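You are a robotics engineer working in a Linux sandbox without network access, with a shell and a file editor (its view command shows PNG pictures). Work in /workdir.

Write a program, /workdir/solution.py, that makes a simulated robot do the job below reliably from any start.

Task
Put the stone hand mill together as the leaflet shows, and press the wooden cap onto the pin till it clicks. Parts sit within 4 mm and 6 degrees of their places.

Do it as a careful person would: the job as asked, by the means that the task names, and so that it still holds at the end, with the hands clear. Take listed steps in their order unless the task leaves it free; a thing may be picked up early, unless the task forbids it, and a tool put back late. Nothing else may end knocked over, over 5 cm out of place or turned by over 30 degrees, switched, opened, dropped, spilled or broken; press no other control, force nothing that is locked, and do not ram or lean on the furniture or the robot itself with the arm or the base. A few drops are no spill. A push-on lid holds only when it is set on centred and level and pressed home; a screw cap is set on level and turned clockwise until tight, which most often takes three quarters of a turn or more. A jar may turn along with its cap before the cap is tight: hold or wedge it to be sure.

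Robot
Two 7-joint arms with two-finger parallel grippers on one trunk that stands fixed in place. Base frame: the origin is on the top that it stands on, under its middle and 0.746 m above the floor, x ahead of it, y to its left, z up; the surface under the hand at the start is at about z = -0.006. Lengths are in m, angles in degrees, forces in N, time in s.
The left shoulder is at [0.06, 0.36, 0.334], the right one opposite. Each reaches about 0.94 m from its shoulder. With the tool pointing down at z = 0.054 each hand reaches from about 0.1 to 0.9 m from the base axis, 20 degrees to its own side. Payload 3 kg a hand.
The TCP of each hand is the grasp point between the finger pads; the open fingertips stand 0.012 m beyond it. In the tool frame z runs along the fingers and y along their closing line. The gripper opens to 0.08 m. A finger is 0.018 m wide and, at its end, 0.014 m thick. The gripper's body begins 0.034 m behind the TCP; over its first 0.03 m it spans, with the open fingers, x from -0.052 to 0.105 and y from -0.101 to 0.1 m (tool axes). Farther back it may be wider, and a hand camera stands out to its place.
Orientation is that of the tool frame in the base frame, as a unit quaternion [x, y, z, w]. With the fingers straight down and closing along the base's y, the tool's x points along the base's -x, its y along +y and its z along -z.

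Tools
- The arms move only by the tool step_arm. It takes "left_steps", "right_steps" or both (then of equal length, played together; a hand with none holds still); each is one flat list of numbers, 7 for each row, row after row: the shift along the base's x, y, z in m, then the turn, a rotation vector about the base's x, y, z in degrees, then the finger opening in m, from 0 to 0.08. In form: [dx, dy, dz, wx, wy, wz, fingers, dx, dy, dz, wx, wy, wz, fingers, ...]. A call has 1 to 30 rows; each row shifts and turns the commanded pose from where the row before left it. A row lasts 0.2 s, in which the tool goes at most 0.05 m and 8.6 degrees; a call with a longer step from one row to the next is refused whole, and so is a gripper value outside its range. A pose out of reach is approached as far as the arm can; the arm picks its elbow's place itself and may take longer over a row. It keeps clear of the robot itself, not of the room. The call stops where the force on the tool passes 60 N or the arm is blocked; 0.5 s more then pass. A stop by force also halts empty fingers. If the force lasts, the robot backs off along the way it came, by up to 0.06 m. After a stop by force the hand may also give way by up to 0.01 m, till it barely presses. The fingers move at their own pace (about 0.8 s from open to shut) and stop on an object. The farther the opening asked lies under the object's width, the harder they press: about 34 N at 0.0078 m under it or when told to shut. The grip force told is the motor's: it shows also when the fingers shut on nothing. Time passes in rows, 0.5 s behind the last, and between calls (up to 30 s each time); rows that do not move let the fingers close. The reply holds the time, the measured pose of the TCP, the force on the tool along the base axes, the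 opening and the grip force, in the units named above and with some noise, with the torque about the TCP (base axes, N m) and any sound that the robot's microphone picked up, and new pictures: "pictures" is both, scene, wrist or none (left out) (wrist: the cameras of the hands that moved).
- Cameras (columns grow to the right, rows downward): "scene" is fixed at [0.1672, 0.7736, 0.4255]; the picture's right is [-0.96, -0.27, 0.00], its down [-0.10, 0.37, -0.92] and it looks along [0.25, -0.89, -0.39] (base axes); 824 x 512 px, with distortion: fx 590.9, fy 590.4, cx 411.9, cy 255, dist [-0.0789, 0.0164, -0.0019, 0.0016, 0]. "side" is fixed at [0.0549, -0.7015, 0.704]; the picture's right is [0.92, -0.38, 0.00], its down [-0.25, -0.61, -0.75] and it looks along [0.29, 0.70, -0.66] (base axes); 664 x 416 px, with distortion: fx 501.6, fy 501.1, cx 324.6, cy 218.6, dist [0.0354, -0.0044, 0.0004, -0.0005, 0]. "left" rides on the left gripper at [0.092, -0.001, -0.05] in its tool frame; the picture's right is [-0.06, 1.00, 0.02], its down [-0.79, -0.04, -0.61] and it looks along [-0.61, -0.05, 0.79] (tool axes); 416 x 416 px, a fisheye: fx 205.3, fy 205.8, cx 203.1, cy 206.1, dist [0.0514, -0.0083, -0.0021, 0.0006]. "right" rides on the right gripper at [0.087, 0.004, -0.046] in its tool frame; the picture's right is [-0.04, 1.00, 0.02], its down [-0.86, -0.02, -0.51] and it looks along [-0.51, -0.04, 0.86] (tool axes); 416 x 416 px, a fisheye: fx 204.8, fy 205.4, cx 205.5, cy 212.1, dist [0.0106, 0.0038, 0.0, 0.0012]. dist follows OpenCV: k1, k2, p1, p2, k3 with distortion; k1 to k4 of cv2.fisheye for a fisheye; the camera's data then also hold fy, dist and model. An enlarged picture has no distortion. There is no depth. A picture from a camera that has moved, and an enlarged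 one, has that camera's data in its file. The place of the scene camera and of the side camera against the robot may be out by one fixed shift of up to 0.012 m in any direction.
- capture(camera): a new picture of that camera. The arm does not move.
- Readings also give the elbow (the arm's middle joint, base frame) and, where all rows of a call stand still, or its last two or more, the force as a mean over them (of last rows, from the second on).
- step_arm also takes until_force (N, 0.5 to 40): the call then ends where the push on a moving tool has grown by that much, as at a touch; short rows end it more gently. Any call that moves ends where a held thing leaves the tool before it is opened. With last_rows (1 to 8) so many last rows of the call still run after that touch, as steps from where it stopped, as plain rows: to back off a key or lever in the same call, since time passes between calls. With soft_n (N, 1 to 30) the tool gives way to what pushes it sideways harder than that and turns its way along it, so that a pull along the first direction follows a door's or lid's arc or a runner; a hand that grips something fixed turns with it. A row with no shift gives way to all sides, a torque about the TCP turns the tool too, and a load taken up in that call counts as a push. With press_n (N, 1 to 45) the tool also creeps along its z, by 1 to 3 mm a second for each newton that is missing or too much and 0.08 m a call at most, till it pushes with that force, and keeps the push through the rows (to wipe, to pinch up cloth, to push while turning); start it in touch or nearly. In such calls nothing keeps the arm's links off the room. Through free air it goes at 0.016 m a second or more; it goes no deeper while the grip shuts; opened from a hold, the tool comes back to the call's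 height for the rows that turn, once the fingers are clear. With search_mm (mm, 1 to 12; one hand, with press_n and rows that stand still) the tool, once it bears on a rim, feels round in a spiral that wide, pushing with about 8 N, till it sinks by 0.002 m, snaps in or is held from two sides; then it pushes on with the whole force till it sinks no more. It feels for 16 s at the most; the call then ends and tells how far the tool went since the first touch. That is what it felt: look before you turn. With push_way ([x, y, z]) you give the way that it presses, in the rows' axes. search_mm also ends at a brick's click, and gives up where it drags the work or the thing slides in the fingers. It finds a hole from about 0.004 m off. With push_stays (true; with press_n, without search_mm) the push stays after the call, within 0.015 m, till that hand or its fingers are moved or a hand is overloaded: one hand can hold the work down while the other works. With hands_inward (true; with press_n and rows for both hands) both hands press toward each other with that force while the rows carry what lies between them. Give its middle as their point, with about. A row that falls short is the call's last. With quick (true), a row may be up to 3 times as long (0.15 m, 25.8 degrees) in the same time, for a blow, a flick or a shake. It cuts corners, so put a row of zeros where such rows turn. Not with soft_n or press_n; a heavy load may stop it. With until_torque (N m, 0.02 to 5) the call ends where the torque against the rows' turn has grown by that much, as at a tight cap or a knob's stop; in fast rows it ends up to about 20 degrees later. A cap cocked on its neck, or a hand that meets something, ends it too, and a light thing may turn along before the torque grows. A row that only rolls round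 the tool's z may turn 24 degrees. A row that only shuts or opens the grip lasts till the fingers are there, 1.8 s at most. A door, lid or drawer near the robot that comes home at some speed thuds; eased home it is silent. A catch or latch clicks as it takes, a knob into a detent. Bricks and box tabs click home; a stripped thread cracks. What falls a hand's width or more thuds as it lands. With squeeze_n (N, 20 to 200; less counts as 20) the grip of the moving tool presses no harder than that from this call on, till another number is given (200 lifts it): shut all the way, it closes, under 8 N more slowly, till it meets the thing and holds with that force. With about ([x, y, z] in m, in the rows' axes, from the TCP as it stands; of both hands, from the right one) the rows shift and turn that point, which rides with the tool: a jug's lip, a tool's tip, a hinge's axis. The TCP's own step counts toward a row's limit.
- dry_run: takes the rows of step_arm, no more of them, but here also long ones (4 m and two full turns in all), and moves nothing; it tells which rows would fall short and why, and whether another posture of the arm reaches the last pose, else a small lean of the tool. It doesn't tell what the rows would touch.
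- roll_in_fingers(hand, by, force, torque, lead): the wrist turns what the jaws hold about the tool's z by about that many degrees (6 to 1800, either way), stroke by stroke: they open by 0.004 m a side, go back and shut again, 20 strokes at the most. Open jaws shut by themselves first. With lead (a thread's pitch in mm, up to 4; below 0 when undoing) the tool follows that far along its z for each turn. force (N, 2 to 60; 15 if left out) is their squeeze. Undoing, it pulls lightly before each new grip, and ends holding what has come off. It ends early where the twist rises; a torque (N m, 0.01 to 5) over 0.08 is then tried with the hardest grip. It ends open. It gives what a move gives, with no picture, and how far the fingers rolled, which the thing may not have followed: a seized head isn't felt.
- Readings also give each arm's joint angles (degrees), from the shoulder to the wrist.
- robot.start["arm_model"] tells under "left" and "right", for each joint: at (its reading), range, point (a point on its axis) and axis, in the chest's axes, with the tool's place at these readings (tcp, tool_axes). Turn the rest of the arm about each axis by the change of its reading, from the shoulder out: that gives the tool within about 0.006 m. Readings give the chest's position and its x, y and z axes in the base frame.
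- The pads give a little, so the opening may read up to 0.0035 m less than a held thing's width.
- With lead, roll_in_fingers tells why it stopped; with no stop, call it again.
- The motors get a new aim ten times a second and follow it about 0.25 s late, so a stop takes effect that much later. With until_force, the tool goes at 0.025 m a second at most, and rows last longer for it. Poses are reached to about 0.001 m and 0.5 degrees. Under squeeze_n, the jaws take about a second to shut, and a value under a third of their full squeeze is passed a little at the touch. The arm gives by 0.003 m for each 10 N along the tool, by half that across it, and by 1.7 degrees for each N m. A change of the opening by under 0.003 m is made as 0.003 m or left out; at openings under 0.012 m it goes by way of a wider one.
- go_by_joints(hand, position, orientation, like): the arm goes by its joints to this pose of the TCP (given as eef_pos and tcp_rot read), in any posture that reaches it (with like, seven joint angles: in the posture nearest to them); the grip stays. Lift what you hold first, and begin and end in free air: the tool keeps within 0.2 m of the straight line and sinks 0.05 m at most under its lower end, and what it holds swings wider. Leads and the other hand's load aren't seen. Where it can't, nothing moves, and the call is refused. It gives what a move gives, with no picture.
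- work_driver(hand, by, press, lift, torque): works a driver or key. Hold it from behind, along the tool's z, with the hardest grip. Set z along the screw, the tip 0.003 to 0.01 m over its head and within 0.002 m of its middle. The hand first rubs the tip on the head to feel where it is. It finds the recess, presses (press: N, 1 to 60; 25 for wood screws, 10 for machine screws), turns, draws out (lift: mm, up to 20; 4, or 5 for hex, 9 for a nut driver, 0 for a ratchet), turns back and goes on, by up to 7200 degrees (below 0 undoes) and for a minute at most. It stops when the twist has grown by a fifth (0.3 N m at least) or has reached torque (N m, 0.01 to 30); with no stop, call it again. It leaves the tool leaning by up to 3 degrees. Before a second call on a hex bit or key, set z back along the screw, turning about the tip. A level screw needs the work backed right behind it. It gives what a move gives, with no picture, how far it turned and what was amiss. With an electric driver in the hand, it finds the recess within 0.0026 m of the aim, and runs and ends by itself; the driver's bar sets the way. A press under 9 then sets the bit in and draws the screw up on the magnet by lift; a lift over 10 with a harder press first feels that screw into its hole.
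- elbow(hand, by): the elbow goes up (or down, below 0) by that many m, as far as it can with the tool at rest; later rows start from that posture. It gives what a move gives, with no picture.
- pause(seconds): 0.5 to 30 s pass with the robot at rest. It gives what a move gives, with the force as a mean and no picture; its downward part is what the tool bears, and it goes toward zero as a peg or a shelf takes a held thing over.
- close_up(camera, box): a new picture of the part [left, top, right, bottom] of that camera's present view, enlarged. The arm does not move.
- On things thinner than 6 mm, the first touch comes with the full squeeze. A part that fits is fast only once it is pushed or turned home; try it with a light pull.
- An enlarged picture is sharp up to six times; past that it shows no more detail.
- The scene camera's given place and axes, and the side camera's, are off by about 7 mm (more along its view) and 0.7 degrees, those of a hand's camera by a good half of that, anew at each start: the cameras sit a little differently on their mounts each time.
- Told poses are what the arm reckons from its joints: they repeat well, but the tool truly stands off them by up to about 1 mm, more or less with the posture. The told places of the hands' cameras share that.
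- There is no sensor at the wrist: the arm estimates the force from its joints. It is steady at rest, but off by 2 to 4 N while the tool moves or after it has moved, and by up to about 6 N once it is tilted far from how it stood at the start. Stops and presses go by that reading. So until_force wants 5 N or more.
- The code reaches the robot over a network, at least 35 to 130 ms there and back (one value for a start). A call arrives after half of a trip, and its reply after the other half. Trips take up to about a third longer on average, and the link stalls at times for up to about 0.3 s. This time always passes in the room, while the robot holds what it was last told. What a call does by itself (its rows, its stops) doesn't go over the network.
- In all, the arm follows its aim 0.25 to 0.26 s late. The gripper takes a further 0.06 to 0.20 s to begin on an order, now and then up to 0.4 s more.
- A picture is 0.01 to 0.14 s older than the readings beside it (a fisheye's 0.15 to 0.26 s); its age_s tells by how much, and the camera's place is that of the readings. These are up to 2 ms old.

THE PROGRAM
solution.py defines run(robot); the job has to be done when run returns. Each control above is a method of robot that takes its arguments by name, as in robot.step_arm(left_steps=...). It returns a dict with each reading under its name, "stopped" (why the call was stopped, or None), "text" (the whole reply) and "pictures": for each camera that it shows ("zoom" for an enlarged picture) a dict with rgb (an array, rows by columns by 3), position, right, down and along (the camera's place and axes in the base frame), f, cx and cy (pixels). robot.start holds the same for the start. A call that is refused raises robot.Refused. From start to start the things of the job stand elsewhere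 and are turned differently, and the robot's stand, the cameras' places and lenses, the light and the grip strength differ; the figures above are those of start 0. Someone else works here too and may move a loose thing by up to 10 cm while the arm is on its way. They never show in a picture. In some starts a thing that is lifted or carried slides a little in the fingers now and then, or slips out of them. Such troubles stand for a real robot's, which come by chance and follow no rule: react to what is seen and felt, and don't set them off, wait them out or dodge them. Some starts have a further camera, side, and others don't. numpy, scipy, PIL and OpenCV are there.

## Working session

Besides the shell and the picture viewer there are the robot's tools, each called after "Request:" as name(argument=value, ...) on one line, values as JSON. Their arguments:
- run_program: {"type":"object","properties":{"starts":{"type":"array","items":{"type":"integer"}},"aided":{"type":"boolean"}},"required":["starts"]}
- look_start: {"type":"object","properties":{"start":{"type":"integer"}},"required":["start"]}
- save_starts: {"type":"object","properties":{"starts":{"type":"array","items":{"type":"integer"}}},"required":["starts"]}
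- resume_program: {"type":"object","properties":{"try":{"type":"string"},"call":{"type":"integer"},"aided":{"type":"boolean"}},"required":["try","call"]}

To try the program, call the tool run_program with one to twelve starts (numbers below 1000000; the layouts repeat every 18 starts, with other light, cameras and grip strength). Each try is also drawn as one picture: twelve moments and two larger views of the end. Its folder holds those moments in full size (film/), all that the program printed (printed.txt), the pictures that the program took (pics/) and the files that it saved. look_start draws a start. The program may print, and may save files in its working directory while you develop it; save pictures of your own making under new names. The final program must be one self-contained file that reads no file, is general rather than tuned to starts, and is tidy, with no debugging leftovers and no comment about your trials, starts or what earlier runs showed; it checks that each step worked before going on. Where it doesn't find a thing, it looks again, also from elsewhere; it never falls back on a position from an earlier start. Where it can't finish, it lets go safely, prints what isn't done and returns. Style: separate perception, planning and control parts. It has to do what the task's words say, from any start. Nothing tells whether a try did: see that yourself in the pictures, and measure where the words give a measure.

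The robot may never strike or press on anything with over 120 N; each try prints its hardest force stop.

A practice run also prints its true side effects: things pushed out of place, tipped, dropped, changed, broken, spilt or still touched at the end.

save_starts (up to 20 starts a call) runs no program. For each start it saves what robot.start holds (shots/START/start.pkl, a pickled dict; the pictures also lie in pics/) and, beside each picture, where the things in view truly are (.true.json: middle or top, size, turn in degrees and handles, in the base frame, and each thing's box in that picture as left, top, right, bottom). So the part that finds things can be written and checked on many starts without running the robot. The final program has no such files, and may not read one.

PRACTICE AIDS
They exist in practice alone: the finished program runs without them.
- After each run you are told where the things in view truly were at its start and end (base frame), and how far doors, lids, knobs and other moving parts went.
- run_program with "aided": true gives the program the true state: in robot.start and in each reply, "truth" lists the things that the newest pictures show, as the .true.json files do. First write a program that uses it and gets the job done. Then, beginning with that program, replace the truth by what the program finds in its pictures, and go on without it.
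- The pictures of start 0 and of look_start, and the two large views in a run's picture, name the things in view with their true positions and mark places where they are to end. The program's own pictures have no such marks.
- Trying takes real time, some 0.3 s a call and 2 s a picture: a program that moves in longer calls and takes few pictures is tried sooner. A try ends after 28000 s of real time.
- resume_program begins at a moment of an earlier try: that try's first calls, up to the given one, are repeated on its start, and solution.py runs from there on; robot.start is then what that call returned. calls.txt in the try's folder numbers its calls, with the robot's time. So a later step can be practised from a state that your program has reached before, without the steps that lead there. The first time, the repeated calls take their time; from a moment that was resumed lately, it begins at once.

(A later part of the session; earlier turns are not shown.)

```bash
cd /workdir && ls && wc -l src/*.py && cat runs/021_start21/trace.txt | cut -c1-220 | tail -60
```

```text
build.sh
ed.py
exp
mont.py
pics
runs
shots
solution.py
src
start0
tmp
tools_truth.py
  417 src/a_geometry.py
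  320 src/b_perception.py
   98 src/c_finding.py
  525 src/d_planning.py
  345 src/e_control.py
  255 src/f_task.py
 1960 total
[369s c240 p56]     l J 1.7s dq 1 [ 46 -20   7 124   8  80  24] ask [-120.9 -164.2  -75.1] err [-0.3 -0.6  0.1] z 438.1 F [ 1.3 -0.4  0.5] gap 33.0  
[371s c241 p56]     l J 1.8s dq 1 [60 19  2 89  9 79 22] ask [  29.6 -210.7  -87.6] err [-0.3 -0.5 -0.4] z 350.0 F [1.2 0.3 0. ] gap 33.0  
[371s c242 p56] !! a move was refused: it found no way there; nothing moved
[371s c242 p56]     l J 0.0s dq 39 [60 19  2 89  9 79 22] ask [ -85.6 -150.9 -213.6] err [ 85.3 150.6 213.3] z 350.0 F [1.2 0.3 0. ] gap 33.0  
[371s c242 p56] > locate bridge
[374s c243 p56]     l J 2.6s dq 1 [28 -4  2 99  5 89 10] ask [167.8 292.  144.2] err [-0.2 -0.8 -0.1] z 494.4 F [ 0.4  0.8 -0.5] gap 33.0  
[375s c244 p56]     l J 1.6s dq 0 [ -2 -28   2 110   1  98  -1] ask [-60.7 282.2  89.5] err [-0.6 -0.4 -0.6] z 583.4 F [ 1.  -0.3  0.2] gap 33.0  
[378s c245 p56]     r J 11.8s dq 1 [ -4 -24  -1 138  -3  78 -40] ask [  -6.6  -40.6 -229.1] err [-0.3 -0.  -0. ] z 354.7 F [ 0.6 -0.2  1. ] gap 79.9  
[380s c246 p56]     r J 1.7s dq 1 [ -5 -20  -4 166  -6  57 -81] ask [-129.1   -8.6 -195.7] err [-0.2  0.2 -0.1] z 158.9 F [ 2.6 -2.3  0.2] gap 79.9  
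[384s c249 p57]     r J 2.8s dq 1 [  0 -23   0 166  -2  69  -1] ask [-27.1  42.7  18.3] err [-0.1  0.4  0.4] z 177.6 F [ 0.7 -1.4 -0.5] gap 79.9  
[387s c252 p58]     r J 2.8s dq 1 [ 13 -26  -2 170   4  60  82] ask [ 0.7 63.  -8.1] err [ 0.  -0.5 -0.1] z 169.2 F [ 1.7 -1.4  0.5] gap 79.9  
[387s c254 p59]   identify bridge([ 239.  -354.5   13.4] y-51 t11.2 q0.84) 5.2s
[387s c254 p59] > review
[395s c255 p59]     r J 6.9s dq 1 [ 36 -16   2 163   3  45  79] ask [ 29.1 139.8  -6. ] err [-0.1  0.5  0.2] z 163.4 F [ 2.1 -1.6  1. ] gap 79.9  
[397s c256 p59]     r J 1.4s dq 3 [ 57  -5   8 155   2  30  75] ask [-74.2 169.3  -6.2] err [-0.2  0.   0.1] z 157.2 F [ 1.  -1.5  1.9] gap 79.9  
[401s c260 p60]     r J 2.6s dq 6 [ 59  -5   3 155   1  30  -3] ask [19.8 -6.8 -0. ] err [-0.3  0.5  0.2] z 157.3 F [ 2.  -0.4  1.8] gap 79.9  
[405s c263 p61]     r J 2.6s dq 1 [ 60  -2   1 151   0  31 -77] ask [11.8 17.1 -0.1] err [ 0.5  0.3 -0.4] z 156.7 F [ 0.3 -0.4  0.8] gap 79.9  
[405s c265 p62]   refine base([246.   15.7  25.9] y0 t0.0 q0.67) 1.7s
[405s c265 p62]   refine stone([246.7  14.7  62.5] y-120 t0.1 q0.77) 2.6s
[405s c265 p62]   refine pin([246.1  14.9  61.9] y-30 t0.2 q0.69) 1.5s
[405s c265 p62] > advance bridge
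[405s c265 p62]   choose Plan(left cost 7.7 grip 1.0 lean 11>2 stage -> bridge([410.  423.2   6.6] y-92 t0.0 q0.84)) 10.1s
[405s c265 p62] > pick left bridge([ 239.  -354.5   13.4] y-51 t11.2 q0.84)
[424s c266 p62]     l  ask [0. 0. 0.] err [-0.1 -0.2 -0.5] z 583.3 F [ 1.3 -0.7  0.8] gap 33.0  
[426s c267 p62]     r J 20.1s dq 0 [ 28 -15   2 130   1  65 -39] ask [ 200.5 -138.4  206.8] err [ 0.   1.  -0.8] z 363.0 F [0.8 0.3 2.5] gap 79.9  
[428s c268 p62]     r J 1.6s dq 0 [ -2 -28   2 110   1  98  -1] ask [ -24.5 -238.4  220.5] err [-0.2  0.3 -0.2] z 583.8 F [1.8 0.6 1.5] gap 79.9  
[430s c269 p62]     l J 5.9s dq 0 [ 21 -24   5 117   5  90 -33] ask [ -15.3 -198.   -71.4] err [-0.2 -0.4  0.1] z 512.3 F [1.5 0.2 0.5] gap 33.0  
[431s c270 p62]     l J 1.5s dq 0 [ 44 -20   8 124   9  80 -66] ask [-121.  -164.3  -74.8] err [-0.7 -0.4 -0.6] z 436.9 F [ 0.9 -0.9  0.7] gap 33.0  
[433s c271 p62]     l J 1.9s dq 0 [  61   19    1   89    9   79 -114] ask [  29.9 -210.7  -87.1] err [-0.6 -0.2 -0.2] z 350.0 F [1.5 0.9 1.5] gap 33.0  
[433s c272 p62] !! a move was refused: it found no way there; nothing moved
[433s c272 p62]     l J 0.0s dq 47 [  61   19    1   89    9   79 -114] ask [ -85.5 -151.2 -213.4] err [ 85.1 151.  213.3] z 350.0 F [1.5 0.9 1.5] gap 33.0  
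[433s c272 p62] > locate bridge
[435s c273 p62]     l J 2.3s dq 7 [ 36  -4  -5  99   5  89 -57] ask [167.8 292.3 144.5] err [ 0.1  0.1 -0.1] z 494.5 F [0.4 0.4 1.1] gap 33.0  
[438s c274 p62]     l J 2.2s dq 0 [ -2 -28   2 109   1  98  -1] ask [-60.7 281.3  89.5] err [0.3 0.1 0.2] z 584.2 F [ 1.5 -1.1 -0.8] gap 33.0  
[440s c275 p62]     r J 12.3s dq 1 [ -4 -24  -1 138  -3  78 -41] ask [  -6.7  -40.4 -229.5] err [-0.3  0.6 -0.1] z 354.3 F [ 1.4 -1.1  1.2] gap 79.9  
[442s c276 p62]     r J 1.7s dq 1 [ -6 -20  -3 166  -6  57 -81] ask [-129.3   -9.  -195.4] err [-0.4  0.3  0. ] z 159.0 F [ 0.8 -1.4 -0.1] gap 79.9  
[447s c280 p63]     r J 2.7s dq 1 [  0 -22  -1 166  -2  69  -1] ask [-27.1  42.7  18.2] err [0.3 0.4 0.3] z 177.5 F [ 0.9 -0.3 -0.1] gap 79.9  
[451s c283 p64]     r J 3.0s dq 1 [ 13 -27  -1 170   4  60  82] ask [ 0.6 63.  -8. ] err [-0.2 -0.3  0.3] z 169.6 F [ 2.2 -1.2  0.5] gap 79.9  
[451s c285 p65]   identify bridge([ 238.7 -354.4   13.5] y-51 t10.9 q0.84) 5.3s
[451s c285 p65] > review
[459s c286 p65]     r J 6.9s dq 0 [ 36 -16   2 163   2  45  79] ask [ 29.4 139.8  -5.5] err [0.3 0.3 0.3] z 164.2 F [0.8 0.7 1.2] gap 79.9  
[460s c287 p65]     r J 1.5s dq 3 [ 57  -5   8 155   1  30  75] ask [-74.6 169.2  -6.7] err [0.1 0.8 0.2] z 157.5 F [1.9 0.3 0.6] gap 79.9  
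[465s c291 p66]     r J 2.6s dq 6 [ 59  -5   3 155   1  30  -2] ask [19.7 -7.1 -0.1] err [-0.1 -0.  -0.2] z 157.1 F [ 1.1 -1.4  1.7] gap 79.9  
[469s c294 p67]     r J 2.7s dq 2 [ 60  -2   2 151   0  31 -77] ask [11.7 17.3  0.1] err [-0.1 -0.2 -0.4] z 156.9 F [ 1.1 -1.2  2. ] gap 79.9  
[469s c296 p68]   refine base([246.1  15.8  25.9] y0 t0.0 q0.67) 1.6s
[469s c296 p68]   refine stone([246.8  14.8  62.5] y-120 t0.1 q0.77) 2.6s
[469s c296 p68]   refine pin([246.4  14.9  62. ] y-30 t0.2 q0.70) 1.4s
[469s c296 p68] > advance bridge
[469s c296 p68]   choose Plan(left cost 8.1 grip 5.4 lean 11>3 stage -> bridge([410.  423.2   6.6] y9 t0.0 q0.84)) 4.7s
[469s c296 p68] > pick left bridge([ 238.7 -354.4   13.5] y-51 t10.9 q0.84)
[481s c297 p68]     l  ask [0. 0. 0.] err [0.2 0.2 0. ] z 584.1 F [ 1.6  0.1 -1.1] gap 41.1  
[484s c298 p68]     r J 13.9s dq 0 [ 29 -15   2 130   1  65 -39] ask [ 200.7 -138.7  206.9] err [-0.1  0.6 -0.2] z 363.8 F [-0.2 -0.7  2.5] gap 79.9  
[486s c299 p68]     r J 2.4s dq 0 [ -2 -28   2 109   1  99  -1] ask [ -24.3 -237.8  220. ] err [0.3 0.2 0. ] z 584.0 F [-0.2  0.5 -0.3] gap 79.9  
[488s c300 p68]     l J 6.3s dq 0 [ 21 -26   5 119   5  88  16] ask [ -20.  -196.5  -77.3] err [ 0.3 -0.4  0.2] z 507.0 F [ 0.9  0.  -0.3] gap 41.1  
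[489s c301 p68]     l J 1.6s dq 2 [ 42 -23   9 128  11  78  32] ask [-123.7 -156.5  -80.6] err [-0.2 -0.4 -0.3] z 426.0 F [1.8 0.7 0.7] gap 41.1  
[491s c302 p68]     l J 1.8s dq 2 [59 13  4 99 10 73 36] ask [  17.2 -201.2  -86.2] err [-0.2  0.   0.4] z 340.4 F [0.5 0.1 0.5] gap 41.1  
[491s c303 p68] !! a move was refused: it found no way there; nothing moved
[491s c303 p68]     l J 0.0s dq 37 [59 13  4 99 10 73 36] ask [ -80.3 -152.2 -203.5] err [ 80.1 152.2 203.7] z 340.4 F [0.5 0.1 0.5] gap 41.1  
[493s c304 p68]     l J 1.7s dq 0 [ 28  -8   3 104   6  86  17] ask [174.5 274.3 143. ] err [0.2 0.7 0.4] z 483.5 F [1.1 0.1 0.1] gap 41.1  
[495s c305 p68]     l J 2.4s dq 0 [ -2 -28   2 109   1  98  -1] ask [-48.2 279.7 100.7] err [ 1.  -0.8  0.2] z 584.2 F [ 1.2  0.4 -0.8] gap 41.1  
```

```bash
cd /workdir && cat src/a_*.py src/d_*.py
```

```text
"""Assemble the stone hand mill: pin, upper stone, bridge, cap (pressed till it clicks), handle.

Geometry:   poses, and the shapes of the parts and of the hand.
Perception: finds those shapes in the hand cameras' pictures and calibrates the cameras.
Planning:   chooses viewpoints, grips and routes that keep clear of everything.
Control:    drives the arms and carries out the steps, checking each one.

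Poses are 4 x 4 matrices in the base frame, in metres. Shapes are written in millimetres
for a mill of nominal size; the size of the mill at hand is measured on its base.
"""
import heapq
import itertools
import re
from dataclasses import dataclass, replace
from functools import cached_property, lru_cache

import cv2
import numpy as np
from scipy.optimize import least_squares
from scipy.spatial.transform import Rotation

# ======================================================================================
# Geometry
# ======================================================================================

MM = 0.001
X, Y, Z = np.eye(3)


def unit(v):
    return v / np.maximum(np.linalg.norm(v, axis=-1, keepdims=True), 1e-12)


def length(v):
    return np.linalg.norm(v, axis=-1)


def dot(a, b):
    return (a * b).sum(-1, keepdims=True)


def shift(v):
    pose = np.eye(4)
    pose[:3, 3] = v
    return pose


def turn(degrees):
    """The pose that turns by a rotation vector."""
    pose = np.eye(4)
    pose[:3, :3] = cv2.Rodrigues(np.radians(np.asarray(degrees, float)))[0]
    return pose


def turn_about(point, degrees):
    return shift(point) @ turn(degrees) @ shift(-point)


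def inverse(pose):
    return np.linalg.inv(pose)


def origin(pose):
    return pose[:3, 3]


def axis(pose):
    return pose[:3, 2]


def apply(pose, points):
    return points @ pose[:3, :3].T + pose[:3, 3]


def to_local(pose, points):
    return (points - pose[:3, 3]) @ pose[:3, :3]


def turn_between(start, end):
    return Rotation.from_matrix(end[:3, :3] @ start[:3, :3].T).as_rotvec(degrees=True)


def blend(start, end, part):
    """The pose that lies this part of the way from start to end."""
    turned = turn_about(origin(start), part * turn_between(start, end)) @ start
    return shift(part * (origin(end) - origin(start))) @ turned


def angle_between(a, b):
    return np.degrees(np.arccos(np.clip(unit(a) @ unit(b), -1, 1)))


def swing(a, b):
    """The shortest rotation vector that takes direction a to direction b."""
    normal = np.cross(a, b)
    if length(normal) < 1e-9:
        normal = np.cross(a, Y if abs(a[1]) < 0.9 else X)
    return unit(normal) * angle_between(a, b)


def heading(v):
    return np.degrees(np.arctan2(v[1], v[0]))


def wrap(degrees):
    return (degrees + 180) % 360 - 180


FINGERS_DOWN = turn(180 * Y)


def lattice(xs, ys, zs):
    return np.array(list(itertools.product(xs, ys, zs)), float)


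def span_of(half, step):
    return np.linspace(-half, half, 2 * round(half / step) + 1)


def box_distance(points, low, high):
    outside = np.maximum(low - points, points - high)
    return length(np.maximum(outside, 0)) + np.minimum(outside.max(-1), 0)


def box_surface(low, high, spacing):
    points = lattice(*(np.linspace(a, b, int(np.ceil((b - a) / spacing)) + 1) for a, b in zip(low, high)))
    return points[box_distance(points, low, high) > -1e-9]


def straight_edge(start, end, normal_a, normal_b, spacing):
    """Edge samples: each is a point, a tangent and the normals of the two faces."""
    start, end = np.array(start, float), np.array(end, float)
    count = max(2, round(length(end - start) / spacing))
    return np.array([[start + (end - start) * (i + 0.5) / count, unit(end - start), normal_a, normal_b]
                     for i in range(count)])


def round_edge(centre, radius, normal_a, normal_b, spacing):
    """Edge samples on a level circle; the normals are given as (outward, upward)."""
    count = max(16, round(2 * np.pi * radius / spacing))
    angles = np.arange(count) * 2 * np.pi / count
    out = np.outer(np.cos(angles), X) + np.outer(np.sin(angles), Y)
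    return np.stack([centre + radius * out, np.cross(Z, out),
                     normal_a[0] * out + normal_a[1] * Z, normal_b[0] * out + normal_b[1] * Z], 1)


def ring(centre, radius):
    return round_edge(centre, radius, (0, 1), (0, 1), radius / 4)[:, 0]


class Shape:
    """A solid that stands on its origin, with z up. Sharp edges show even inside its outline."""

    def __init__(self, radius, height):
        self.radius, self.height = radius, height
        self.edges, self.sharp = np.zeros((0, 4, 3)), np.zeros(0, bool)

    def add_edge(self, samples, sharp=True):
        self.edges = np.concatenate([self.edges, samples])
        self.sharp = np.concatenate([self.sharp, np.full(len(samples), sharp)])

    def outline(self, eye):
        """Points and tangents of the lines that face the eye."""
        facing = np.einsum("nij,nj->ni", self.edges[:, 2:], eye - self.edges[:, 0]) > 0
        shown = (facing[:, 0] != facing[:, 1]) | (self.sharp & facing[:, 0])
        return self.edges[shown, 0], self.edges[shown, 1]

    @cached_property
    def core(self):
        """Points spread through the solid."""
        across = np.linspace(-self.radius, self.radius, 17)
        points = lattice(across, across, np.linspace(0.05, 0.95, 8) * self.height)
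        return points[self.distance(points) < 0]


class Block(Shape):
    def __init__(self, size, spacing, bore=0.0):
        super().__init__(np.hypot(size[0], size[1]) / 2, size[2])
        self.low = np.array([-size[0] / 2, -size[1] / 2, 0])
        self.high, self.bore = self.low + size, bore
        self.surface = box_surface(self.low, self.high, 2 * spacing)
        for i, a, b in itertools.product(range(3), (-1, 1), (-1, 1)):
            along, first, second = np.roll(np.eye(3), -i, 0)
            middle = (self.low + self.high + (a * first + b * second) * size) / 2
            half = along * size / 2
            self.add_edge(straight_edge(middle - half, middle + half, a * first, b * second, spacing), False)
        if bore:
            self.add_edge(round_edge(0 * Z, bore, (0, -1), (0, -1), spacing / 2))
            self.add_edge(round_edge(size[2] * Z, bore, (0, 1), (0, 1), spacing / 2))

    def distance(self, points):
        solid = box_distance(points, self.low, self.high)
        return np.maximum(solid, self.bore - length(points[..., :2])) if self.bore else solid


class Turned(Shape):
    """A solid of revolution. Its profile of (radius, height) corners runs up the outer side."""

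    def __init__(self, profile, spacing, sharp=()):
        self.corners = np.array(profile, float)
        super().__init__(*self.corners.max(0))
        self.sides = np.roll(self.corners, -1, 0) - self.corners
        normals = unit(self.sides)[:, ::-1] * [1, -1]
        flanks = []
        for i, (corner, side) in enumerate(zip(self.corners, self.sides)):
            if corner[0] > 0:
                ring_spacing = min(spacing, max(corner[0] / 8, 1.0))
                self.add_edge(round_edge(corner[1] * Z, corner[0], normals[i - 1], normals[i], ring_spacing),
                              i in sharp)
            if side[1] > 0:
                count = max(1, round(length(side) / spacing))
                flanks += [[*(corner + side * (k + 0.5) / count), *normals[i]] for k in range(count)]
        self.flanks = np.array(flanks)
        rings = [*self.corners[self.corners[:, 0] > 0], *self.flanks[::3, :2]]
        self.surface = np.concatenate([round_edge(z * Z, r, (0, 1), (0, 1), 5.0)[:, 0] for r, z in rings])

    def outline(self, eye):
        points, tangents = ([part] for part in super().outline(eye))
        r, z, outward, upward = self.flanks.T
        cosine = (r * outward - upward * (eye[2] - z)) / (outward * max(np.hypot(*eye[:2]), 1e-6))
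        grazed = np.abs(cosine) < 1
        r, z, outward, upward = self.flanks[grazed].T
        for sign in (-1, 1):
            angle = np.arctan2(eye[1], eye[0]) + sign * np.arccos(cosine[grazed])
            c, s = np.cos(angle), np.sin(angle)
            points.append(np.array([r * c, r * s, z]).T)
            tangents.append(np.array([-upward * c, -upward * s, outward]).T)
        return np.concatenate(points), np.concatenate(tangents)

    def distance(self, points):
        r = np.hypot(points[..., 0], points[..., 1])[..., None] - self.corners[:, 0]
        z = points[..., 2:] - self.corners[:, 1]
        dr, dz = self.sides.T
        along = np.clip((r * dr + z * dz) / (dr * dr + dz * dz), 0, 1)
        on_axis = (self.corners[:, 0] == 0) & (dr == 0)
        gap = np.hypot(r - along * dr, z - along * dz)[..., ~on_axis].min(-1)
        crossed = ((z < 0) != (z < dz)) & ((r * dz < z * dr) == (dz > 0)) & ~on_axis
        return np.where(crossed.sum(-1) % 2, -gap, gap)


STONE_RADIUS, STONE_HEIGHT, EYE_RADIUS = 69.9, 30.0, 22.8
SLOT_HALF_LENGTH, SLOT_HALF_WIDTH, SLOT_DEPTH = 42.9, 10.9, 10.0
HANDLE_OFFSET, HANDLE_HOLE_RADIUS, TENON_LENGTH = 50.0, 8.5, 24.3
TRAY_FLOOR, BORE_FLOOR, BED_HEIGHT, BOSS_HEIGHT = 12.0, 34.0, 52.0, 58.0
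PIN_SHOULDER, PIN_LENGTH = 56.6, 65.6
BRIDGE_SIZE = (82.3, 19.7, 17.7)
BOARD_SIZE = (180.0, 180.0, 10.0)


class Runner(Turned):
    """The upper stone: its slot runs along x and its handle hole lies on +y."""

    def __init__(self):
        r, h, eye = STONE_RADIUS, STONE_HEIGHT, EYE_RADIUS
        super().__init__([(eye, 0), (r - 0.8, 0), (r, 2), (r, h - 4.4), (r - 4.4, h), (eye + 2, h), (eye, h - 2.4)],
                         4.0, sharp=(3, 4, 6))
        self.slot_low = np.array([-SLOT_HALF_LENGTH, -SLOT_HALF_WIDTH, h - SLOT_DEPTH])
        self.slot_high = np.array([SLOT_HALF_LENGTH, SLOT_HALF_WIDTH, 2 * h])
        kept = box_distance(self.edges[:, 0], self.slot_low, self.slot_high) > 0
        self.edges, self.sharp = self.edges[kept], self.sharp[kept]
        for a, b in itertools.product((-1, 1), repeat=2):
            corner = (a * SLOT_HALF_LENGTH, b * SLOT_HALF_WIDTH, h)
            self.add_edge(straight_edge((a * eye, corner[1], h), corner, Z, Z, 1.2))
            self.add_edge(straight_edge((corner[0], 0, h), corner, Z, Z, 1.2))
        self.add_edge(round_edge(HANDLE_OFFSET * Y + h * Z, HANDLE_HOLE_RADIUS, (0, 1), (0, 1), 0.9))

    def distance(self, points):
        slot = box_distance(points, self.slot_low, self.slot_high)
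        hole = np.hypot(points[..., 0], points[..., 1] - HANDLE_OFFSET) - HANDLE_HOLE_RADIUS
        return np.maximum(super().distance(points), -np.minimum(slot, hole))


class Rack(Block):
    """The board that carries two sockets."""

    def __init__(self):
        super().__init__(BOARD_SIZE, 6.0)
        self.socket = Turned([(8.4, 0), (15, 0), (15, 14), (8.4, 14)], 3.0)
        self.places = np.array([[-45, 45, BOARD_SIZE[2]], [45, 45, BOARD_SIZE[2]]])
        for place, (radius, height) in itertools.product(self.places, self.socket.corners[2:]):
            self.add_edge(round_edge(place + height * Z, radius, (0, 1), (0, 1), 3.0))

    def distance(self, points):
        sockets = [self.socket.distance(points - place) for place in self.places]
        return np.min([super().distance(points), *sockets], 0)


class Easel(Shape):
    """The leaflet on its stand: its foot runs along y and it leans back toward +x."""

    def __init__(self, width=420.0, slope=300.0, lean=np.radians(30), depth=193.0):
        super().__init__(np.hypot(width / 2, depth), slope * np.cos(lean) + 5)
        top, half = slope * np.array([np.sin(lean), 0, np.cos(lean)]), width / 2 * Y
        self.normal = np.array([-np.cos(lean), 0, np.sin(lean)])
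        self.low, self.high = -half, half + depth * X + self.height * Z
        self.surface = np.array([-half, half, top - half, top + half])
        for start, end in ((-half, half), (top - half, top + half), (-half, top - half), (half, top + half)):
            self.add_edge(straight_edge(start + 3 * Z, end + 3 * Z, self.normal, -self.normal, 8.0))

    def distance(self, points):
        return np.maximum(box_distance(points, self.low, self.high), points @ self.normal)


SHAPES = {
    "base": Turned([(0, 0), (94.4, 0), (105, 28), (99, 28), (94, TRAY_FLOOR), (STONE_RADIUS, TRAY_FLOOR),
                    (STONE_RADIUS, BED_HEIGHT - 2), (STONE_RADIUS - 2, BED_HEIGHT), (22.2, BED_HEIGHT),
                    (18, BOSS_HEIGHT), (8.4, BOSS_HEIGHT), (7.5, BOSS_HEIGHT - 1), (7.5, BORE_FLOOR),
                    (0, BORE_FLOOR)], 5.0, sharp=(2, 3, 5, 7, 9, 10, 11)),
    "stone": Runner(),
    "pin": Turned([(0, 0), (6, 0), (7, 1), (7, 28), (5, 30), (5, PIN_SHOULDER - 0.5), (4, PIN_SHOULDER),
                   (4, PIN_LENGTH - 1.3), (2.8, PIN_LENGTH), (0, PIN_LENGTH)], 1.2, sharp=(3, 4, 5, 7)),
    "bridge": Block(BRIDGE_SIZE, 2.0, bore=5.9),
    "cap": Turned([(0, 0), (12.5, 0), (13, 2), (13, 14), (11, 19), (6.2, 22), (0, 22)], 1.0),
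    "handle": Turned([(0, 0), (7.9, 0), (7.9, TENON_LENGTH), (10.6, TENON_LENGTH), (11.9, 38), (13.4, 70),
                      (12, 86), (9.5, 89.4), (4.7, 92), (0, 92)], 1.5),
    "board": Block(BOARD_SIZE, 6.0),
    "rack": Rack(),
    "leaflet": Easel(),
}


@dataclass(frozen=True, eq=False)
class Thing:
    """A shape at a pose; score tells how well the pictures bear it out, from 0 to 1."""
    kind: str
    pose: np.ndarray
    scale: float = 1.0
    score: float = 0.0

    @property
    def shape(self):
        return SHAPES[self.kind]

    @property
    def mm(self):
        return self.scale * MM

    @property
    def middle(self):
        return self.on_axis(self.shape.height / 2)

    @property
    def extent(self):
        return np.hypot(self.shape.radius, self.shape.height / 2) * self.mm

    @property
    def tilt(self):
        return angle_between(axis(self.pose), Z)

    def on_axis(self, height):
        return apply(self.pose, height * self.mm * Z)

    def at(self, pose):
        return replace(self, pose=pose)

    def moved(self, motion):
        return self.at(motion @ self.pose)

    def surface(self):
        return apply(self.pose, self.shape.surface * self.mm)

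    def distance(self, points):
        return self.shape.distance(to_local(self.pose, points) / self.mm) * self.mm

    def outline(self, eye):
        points, tangents = self.shape.outline(to_local(self.pose, eye) / self.mm)
        return apply(self.pose, points * self.mm), tangents @ self.pose[:3, :3].T

    def overlap(self, others):
        """The share of the thing that lies inside the others."""
        core = apply(self.pose, self.shape.core * self.mm)
        return sum(np.mean(other.distance(core) < -MM) for other in others)

    def set_down(self, spot):
        """The thing in the same attitude, resting with its middle over spot."""
        foot = np.array([*self.middle[:2], self.surface()[:, 2].min()])
        return self.moved(shift(spot - foot))


FINGERTIP, PAD_WIDTH, WIDE_OPEN = 12 * MM, 18 * MM, 80 * MM


def finger_boxes(gap):
    """The fingers in the tool frame, as boxes (frame, low corner, high corner)."""
    boxes = []
< truncated lines 386-642 >
...g joint turns by more than the step."""
    for start, end in zip(postures, postures[1:]):
        count = int(np.abs((end - start) / [1, 1, 1, 1, 2, 2, 4]).max() / step) + 1
        yield from np.linspace(start, end, count + 1)[1:]


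def crossing(scene, limb, posture, goal, carried, sink=0.0):
    """Postures that lead over the things, from straight above the hand to straight above the goal.

    carried are the points of the fingers and their load, in the tool frame; sink tells how much
    lower than the goal the hand is to go later. Gives None if there is no such way."""
    def room(posture):
        tool = limb.tool(posture)
        return min(arm_clearance(scene, limb, tool, posture), scene.clearance(apply(tool, carried)),
                   apply(tool, points)[:, 2].min() - scene.free_height + 0.022)

    def ways(first, last):
        yield [first, last]
        halfway = limb.tool((first + last) / 2)
        inward = (origin(start) + origin(goal)) / 2 - origin(halfway) - 0.04 * X
        via = limb.settle(shift(inward * (X + Y)) @ halfway, (first + last) / 2, False)
        if limb.stance(limb.tool(via))[1] < np.inf:
            yield [first, via, last]

    start, points = limb.tool(posture), np.concatenate([limb.hand, limb.camera_body, carried])
    for floor in scene.free_height + np.arange(0, 0.25, 0.025):
        up, down = (max(floor - apply(pose, points)[:, 2].min(), 0) for pose in (start, goal))
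        rough, strain = limb.stance(goal, np.linspace(-sink, down, 3))
        if strain == np.inf:
            break
        first = limb.settle(shift(up * Z) @ start, posture, False)
        last = limb.settle(shift(down * Z) @ goal, rough, True)
        needed = min(room(first) - 2 * MM, room(last) - 2 * MM, 0.012)
        for way in ways(first, last):
            if all(room(between) > needed for between in joint_line(way, 3)):
                return way
    return None


def viewpoints(scene, limb, target, distance, twist, pitch, rise):
    """Poses above the things to look at the target from; those most like the wish come first."""
    changes = itertools.product((1, 1.2, 1.45, 1.75), range(-40, 41, 8))
    for factor, change in sorted(changes, key=lambda pair: 30 * pair[0] + abs(pair[1])):
        pose = limb.aim(target, factor * distance, twist, np.clip(pitch + change, -35, 48), rise)
        posture, strain = limb.stance(pose)
        lowest = apply(pose, np.concatenate([limb.body(posture), finger_points(WIDE_OPEN)]))[:, 2].min()
        if strain < 3 and lowest > scene.free_height and arm_clearance(scene, limb, pose, posture) > 0.02:
            yield pose


def lookout(scene, limb, entry, load, gap):
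    """A pose above the entry and to one side of it, from which the load hides little of what is to take it."""
    def merit(pose):
        view, held = limb.camera.preview(pose, gap), load.moved(pose)
        posture, strain = limb.stance(pose)
        if strain == np.inf or arm_clearance(scene, limb, pose, posture) < 5 * MM:
            return -np.inf
        shares = [view.shows(landmarks(scene.things[name], load.kind), [held, *scene.others(name)]).mean()
                  for name in TAKERS[load.kind]]
        return min(shares) - length(origin(pose) - origin(entry)) / 0.1

    offsets = [apply(turn(angle * Z), distance * X) for distance in (0.012, 0.025, 0.04) for angle in range(0, 360, 45)]
    return max((shift(offset + 0.012 * Z) @ entry for offset in [0 * Z, *offsets]), key=merit)


def landmarks(taker, kind):
    """Points on a thing that have to be in view when a part of this kind is fitted to it."""
    centre, radius = {"base": (BOSS_HEIGHT * Z, 12), "pin": ((PIN_LENGTH - 6) * Z, 5),
                      "stone": (STONE_HEIGHT * Z, 30)}[taker.kind]
    if kind == "handle":
        centre, radius = centre + HANDLE_OFFSET * Y, HANDLE_HOLE_RADIUS
    elif kind == "stone":
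        centre, radius = BED_HEIGHT * Z, STONE_RADIUS
    return apply(taker.pose, ring(centre, radius) * taker.mm)


@dataclass(frozen=True, eq=False)
class Grip:
    """A tool pose in which the fingers close on a part, and the part as it lies once they have closed."""
    tool: np.ndarray
    held: Thing
    opening: float
    cost: float


@dataclass(frozen=True, eq=False)
class Plan:
    side: str
    grip: Grip
    goal: Thing
    cost: float
    final: bool = False

    @property
    def end(self):
        return self.goal.pose @ inverse(self.grip.held.pose) @ self.grip.tool


# Where on a pad the part may bear (along the tool's x and z, in mm), and what that costs.
PAD_CONTACTS = [(0, 1, 0), (0, 6, 0.3), (0, 8, 0.6), (4, 8, 1.2), (-4, 8, 1.2), (6, 9, 3), (-6, 9, 3)]


def closing_on(line, up=Z):
    """The most nearly upright tool orientation that closes along the line."""
    pose = np.eye(4)
    across = unit(np.cross(up, line))
    pose[:3, :3] = np.column_stack([across, line, np.cross(across, line)])
    return pose


def stone_grips(stone, round_pin):
    """One finger goes into the eye and one against the rim, clear of the slots."""
    wall = (STONE_RADIUS - EYE_RADIUS) * stone.mm + 2 * MM
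    opening = wall + (3 if round_pin else 12) * MM
    height = STONE_HEIGHT * stone.mm + np.interp(stone.scale, (0.93, 1.05), (3.5, 2)) * MM
    for side, slant, sign in itertools.product((90, 270), range(-30, 31, 10), (1, -1)):
        out = (stone.pose @ turn((side + slant) * Z))[:3, 0]
        place = origin(stone.pose) + out * (STONE_RADIUS * stone.mm - wall / 2) + axis(stone.pose) * height
        yield Grip(shift(place) @ closing_on(sign * out, axis(stone.pose)), stone, opening, (slant / 25) ** 2)


def bar_pinches(bar, obstacles):
    """Pinches across a bar. Pads that close askew turn it till it lies flat against them."""
    long_way, wide_way, up = bar.pose[:3, :3].T
    faces = [face for face in (wide_way, up) if abs(face[2]) < 0.72]
    for face, offset, skew in itertools.product(faces, (0, 12, -12, 29, -29), (0, 22, -22, 44, -44)):
        point = bar.middle + offset * bar.mm * long_way
        line = unit(face - face[2] * Z)
        width = (abs(line @ wide_way) * BRIDGE_SIZE[1] + abs(line @ up) * BRIDGE_SIZE[2]) * bar.mm
        width = width / np.cos(np.radians(skew)) + PAD_WIDTH * np.tan(np.radians(abs(skew)))
        skewed = turn_about(point, skew * Z)
        if skew and (abs(long_way[2]) > 0.7 or bar.moved(skewed).overlap(obstacles) > 0):
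            continue
        held, line = bar.moved(skewed @ turn_about(point, swing(face, line))), skewed[:3, :3] @ line
        for back, sign in itertools.product(np.outer((3, -3, 6, -6), np.cross(line, held.pose[:3, 0])), (1, -1)):
            if back[2] > -1:
                yield Grip(shift(point + back * MM) @ closing_on(sign * line), held, width + 12 * MM,
                           (offset / 20) ** 2 + abs(skew) / 5 + 1.5 * (length(back) - 3))


def round_pinches(thing):
    heights = {"pin": (46, 52, 38), "cap": (9, 12), "handle": (70, 62, 48, 34)}[thing.kind]
    if 10 < thing.tilt < 170:
        across = [Z, -Z]
    else:
        across = [apply(turn(angle * Z), X) for angle in range(0, 360, 15)]
    for (rank, height), way in itertools.product(enumerate(heights), across):
        yield Grip(shift(thing.on_axis(height)) @ closing_on(unit(np.cross(axis(thing.pose), way))), thing,
                   THICKNESS[thing.kind] * thing.mm + 12 * MM, 0.5 * rank ** 2)


def grips(scene, thing):
    if thing.kind == "stone":
        return list(stone_grips(thing, scene.is_over_bed(thing)))
    pinches = bar_pinches(thing, scene.others("bridge")) if thing.kind == "bridge" else round_pinches(thing)
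    return [replace(pinch, tool=pinch.tool @ turn(pitch * Y) @ shift(-np.array([x, 0, z]) * MM), cost=pinch.cost + cost)
            for pinch in pinches for pitch in range(-55, 56, 11)
            for x, z, cost in PAD_CONTACTS if x == 0 or abs(pitch) > 20]


def lean_cost(tool):
    lean = angle_between(axis(tool), -Z)
    return (lean / 22) ** 2 if lean < 62 else np.inf


def posture_cost(limb, tool):
    """How awkward it is for the arm to come down to a pose; infinite where it cannot."""
    return lean_cost(tool) + limb.stance(tool, WAY_DOWN)[1]


def crowding_cost(scene, limb, tool, opening, thing):
    """How close the hand comes to anything on its way down to a pose where it holds the thing."""
    way = [shift(height * Z) @ tool for height in (0, 0.015, 0.04, 0.07)]
    fingers = np.concatenate([apply(pose, finger_points(round(opening, 3))) for pose in way])
    ignored = ("stone", "pin") if thing.kind == "stone" else (thing.kind,)
    cost = barrier(scene.clearance(fingers, *ignored, enough=6 * MM), 6 * MM, 1 * MM) / 3
    if cost == np.inf or thing.distance(apply(tool, limb.hand)).min() < 3 * MM:
        return np.inf
    posture, least = limb.stance(tool, WAY_DOWN)[0], np.inf
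    for pose in way:
        least = min(least, arm_clearance(scene, limb, pose, posture, thing.kind))
        if least < 5 * MM:
            return np.inf
    return cost + barrier(least, 0.015, 5 * MM) / 2


def best_plan(scene, limbs, thing, goals, most_lean, most_cost):
    """The best way to take the thing to one of the goals in one grip; None if there is none.

    Cheap estimates are refined only while they lead the queue."""
    def refinements(side, grip):
        hold = inverse(grip.held.pose) @ grip.tool
        ends = goal_poses @ hold
        upright = np.flatnonzero(-ends[:, 2, 2] > np.cos(np.radians(most_lean)))
        least = lean_cost(ends[ends[:, 2, 2].argmin()]) if len(upright) else np.inf
        yield grip.cost + lean_cost(grip.tool) + least, None
        cost = grip.cost + posture_cost(limbs[side], grip.tool)
        yield cost + least, None
        cost += crowding_cost(scene, limbs[side], grip.tool, grip.opening, thing)
        yield cost + least, None
        alike = side, *hold[:3, :3].round(2).flat, *(origin(hold) / 0.03).round()
        if alike not in rankings:
            rankings[alike] = sorted((posture_cost(limbs[side], ends[i]), i) for i in upright)
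        best = Plan(side, grip, thing, np.inf)
        for estimate, i in rankings[alike][:24]:
            if cost + estimate + 1 >= best.cost:
                break
            yield cost + estimate, None
            total = cost + posture_cost(limbs[side], ends[i]) + crowding_cost(scene, limbs[side], ends[i], grip.opening, goals[i])
            best = min(best, Plan(side, grip, goals[i], total), key=lambda plan: plan.cost)
        yield best.cost, best

    goal_poses, rankings = np.reshape([goal.pose for goal in goals], (-1, 4, 4)), {}
    queue = [(grip.cost, i, None, refinements(side, grip))
             for i, (side, grip) in enumerate(itertools.product(limbs, grips(scene, thing)))]
    heapq.heapify(queue)
    while queue and queue[0][0] < most_cost:
        _, i, plan, steps = queue[0]
        if plan:
            return plan
        cost, plan = next(steps)
        heapq.heapreplace(queue, (cost, i, plan, steps))
    return None


def free_spots(scene, limbs, thing):
    """Places on the table or on the plain board that have room round them and are easy to reach."""
    footprint = np.concatenate([ring(0 * Z, part * (thing.extent + 0.01)) for part in (0.1, 0.5, 1)])
    grid = lattice(np.arange(0.16, scene.far_edge - 0.1, 0.025), scene.midline + span_of(0.46, 0.025), [scene.table])
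    board = scene.things.get("board")
    if board:
        on_board = board.distance(grid[:, None] + footprint + 5 * MM * Z).max(1) < 0
        grid[on_board, 2] += board.shape.height * board.mm
    spots = np.array([spot for spot in grid if scene.clearance(spot + footprint + 6 * MM * Z, thing.kind) > 4 * MM])
    headroom = np.min([other.distance(spots + 0.08 * Z) for other in scene.others(thing.kind)], 0)
    to_edges = np.minimum(scene.far_edge - spots[:, 0], WORK_HALF_WIDTH - np.abs(spots[:, 1] - scene.midline))
    chosen, crowding = [], np.maximum(0.12 - headroom, 0) / 0.02 + np.maximum(0.28 - to_edges, 0) / 0.04
    for limb in 4 * list(limbs.values()):
        cost = crowding + ((length((spots - limb.shoulder)[:, :2]) - 0.33) / 0.08) ** 2
        chosen.append(spots[cost.argmin()])
        crowding = crowding + 100 * (length(spots - chosen[-1]) < 0.07)
    return chosen


def levelled(thing):
    """The part in the nearest attitude in which it can rest on a level top."""
    ways = [*thing.pose[:3, :3].T] if thing.kind == "bridge" else [axis(thing.pose)]
    if thing.kind != "bridge" and 45 < thing.tilt < 135:
        ways = [unit(Z - axis(thing.pose)[2] * axis(thing.pose))]
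    up = max(ways, key=lambda way: abs(way[2]))
    return thing.moved(turn_about(thing.middle, swing(up * np.sign(up[2]), Z)))


def resting_poses(attitudes, spots):
    return [attitude.moved(turn(yaw * Z)).set_down(spot)
            for attitude in attitudes for spot in spots for yaw in range(0, 360, 20)]


def handier_attitudes(thing):
    """The attitudes that are a quarter turn at most away, and closer to the one that the part has in the mill."""
    def turned(direction, to):
        return thing.moved(turn_about(thing.middle, swing(direction, to)))

    long_way, _, up = thing.pose[:3, :3].T
    if thing.kind == "bridge":
        # The hand is too wide to roll the bridge over near the table, so it goes by way of standing on end.
        way = long_way if abs(up[2]) < 0.7 and abs(long_way[2]) < 0.7 else up
        return [turned(sign * way, Z) for sign in (1, -1) if sign * way[2] > -0.5]
    if thing.tilt > 120:
        return [turned(up, X)]
    return [turned(up, Z)]


def is_handy(scene, limbs, thing):
    """Whether a hand can lean in from the side from which the part gets its next quarter turn."""
    for attitude, limb in itertools.product(handier_attitudes(thing), limbs.values()):
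        rotation = turn_between(thing.pose, attitude.pose)
        if length(rotation) < 45:
            return True
        tool = shift(thing.middle + 0.02 * Z) @ turn(-rotation / 2) @ closing_on(-unit(rotation))
        posture, strain = limb.stance(tool, WAY_DOWN)
        if (strain + limb.stance(tool @ turn(180 * Z), WAY_DOWN)[1] < 7
                and arm_clearance(scene, limb, tool, posture, thing.kind) > 0.012):
            return True
    return False


def next_move(scene, limbs, thing):
    """The plan that takes a part into its seat, or else to a place from which it can be taken further."""
    lifted = shift(STROKES[thing.kind].short * thing.mm * Z)
    seats = [goal.moved(lifted) for goal in scene.seated_poses(thing)]
    direct = best_plan(scene, limbs, thing, seats, 47, 10 if thing.kind == "bridge" else 18)
    if direct:
        return replace(direct, final=True)
    spots = free_spots(scene, limbs, thing)
    for attitudes, most_cost in ((handier_attitudes(thing), 21), ([levelled(thing)], 32)):
        goals = [goal for goal in resting_poses(attitudes, spots) if is_handy(scene, limbs, goal)]
        plan = best_plan(scene, limbs, thing, goals, 62, most_cost)
        if plan:
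            return plan
    return None
```

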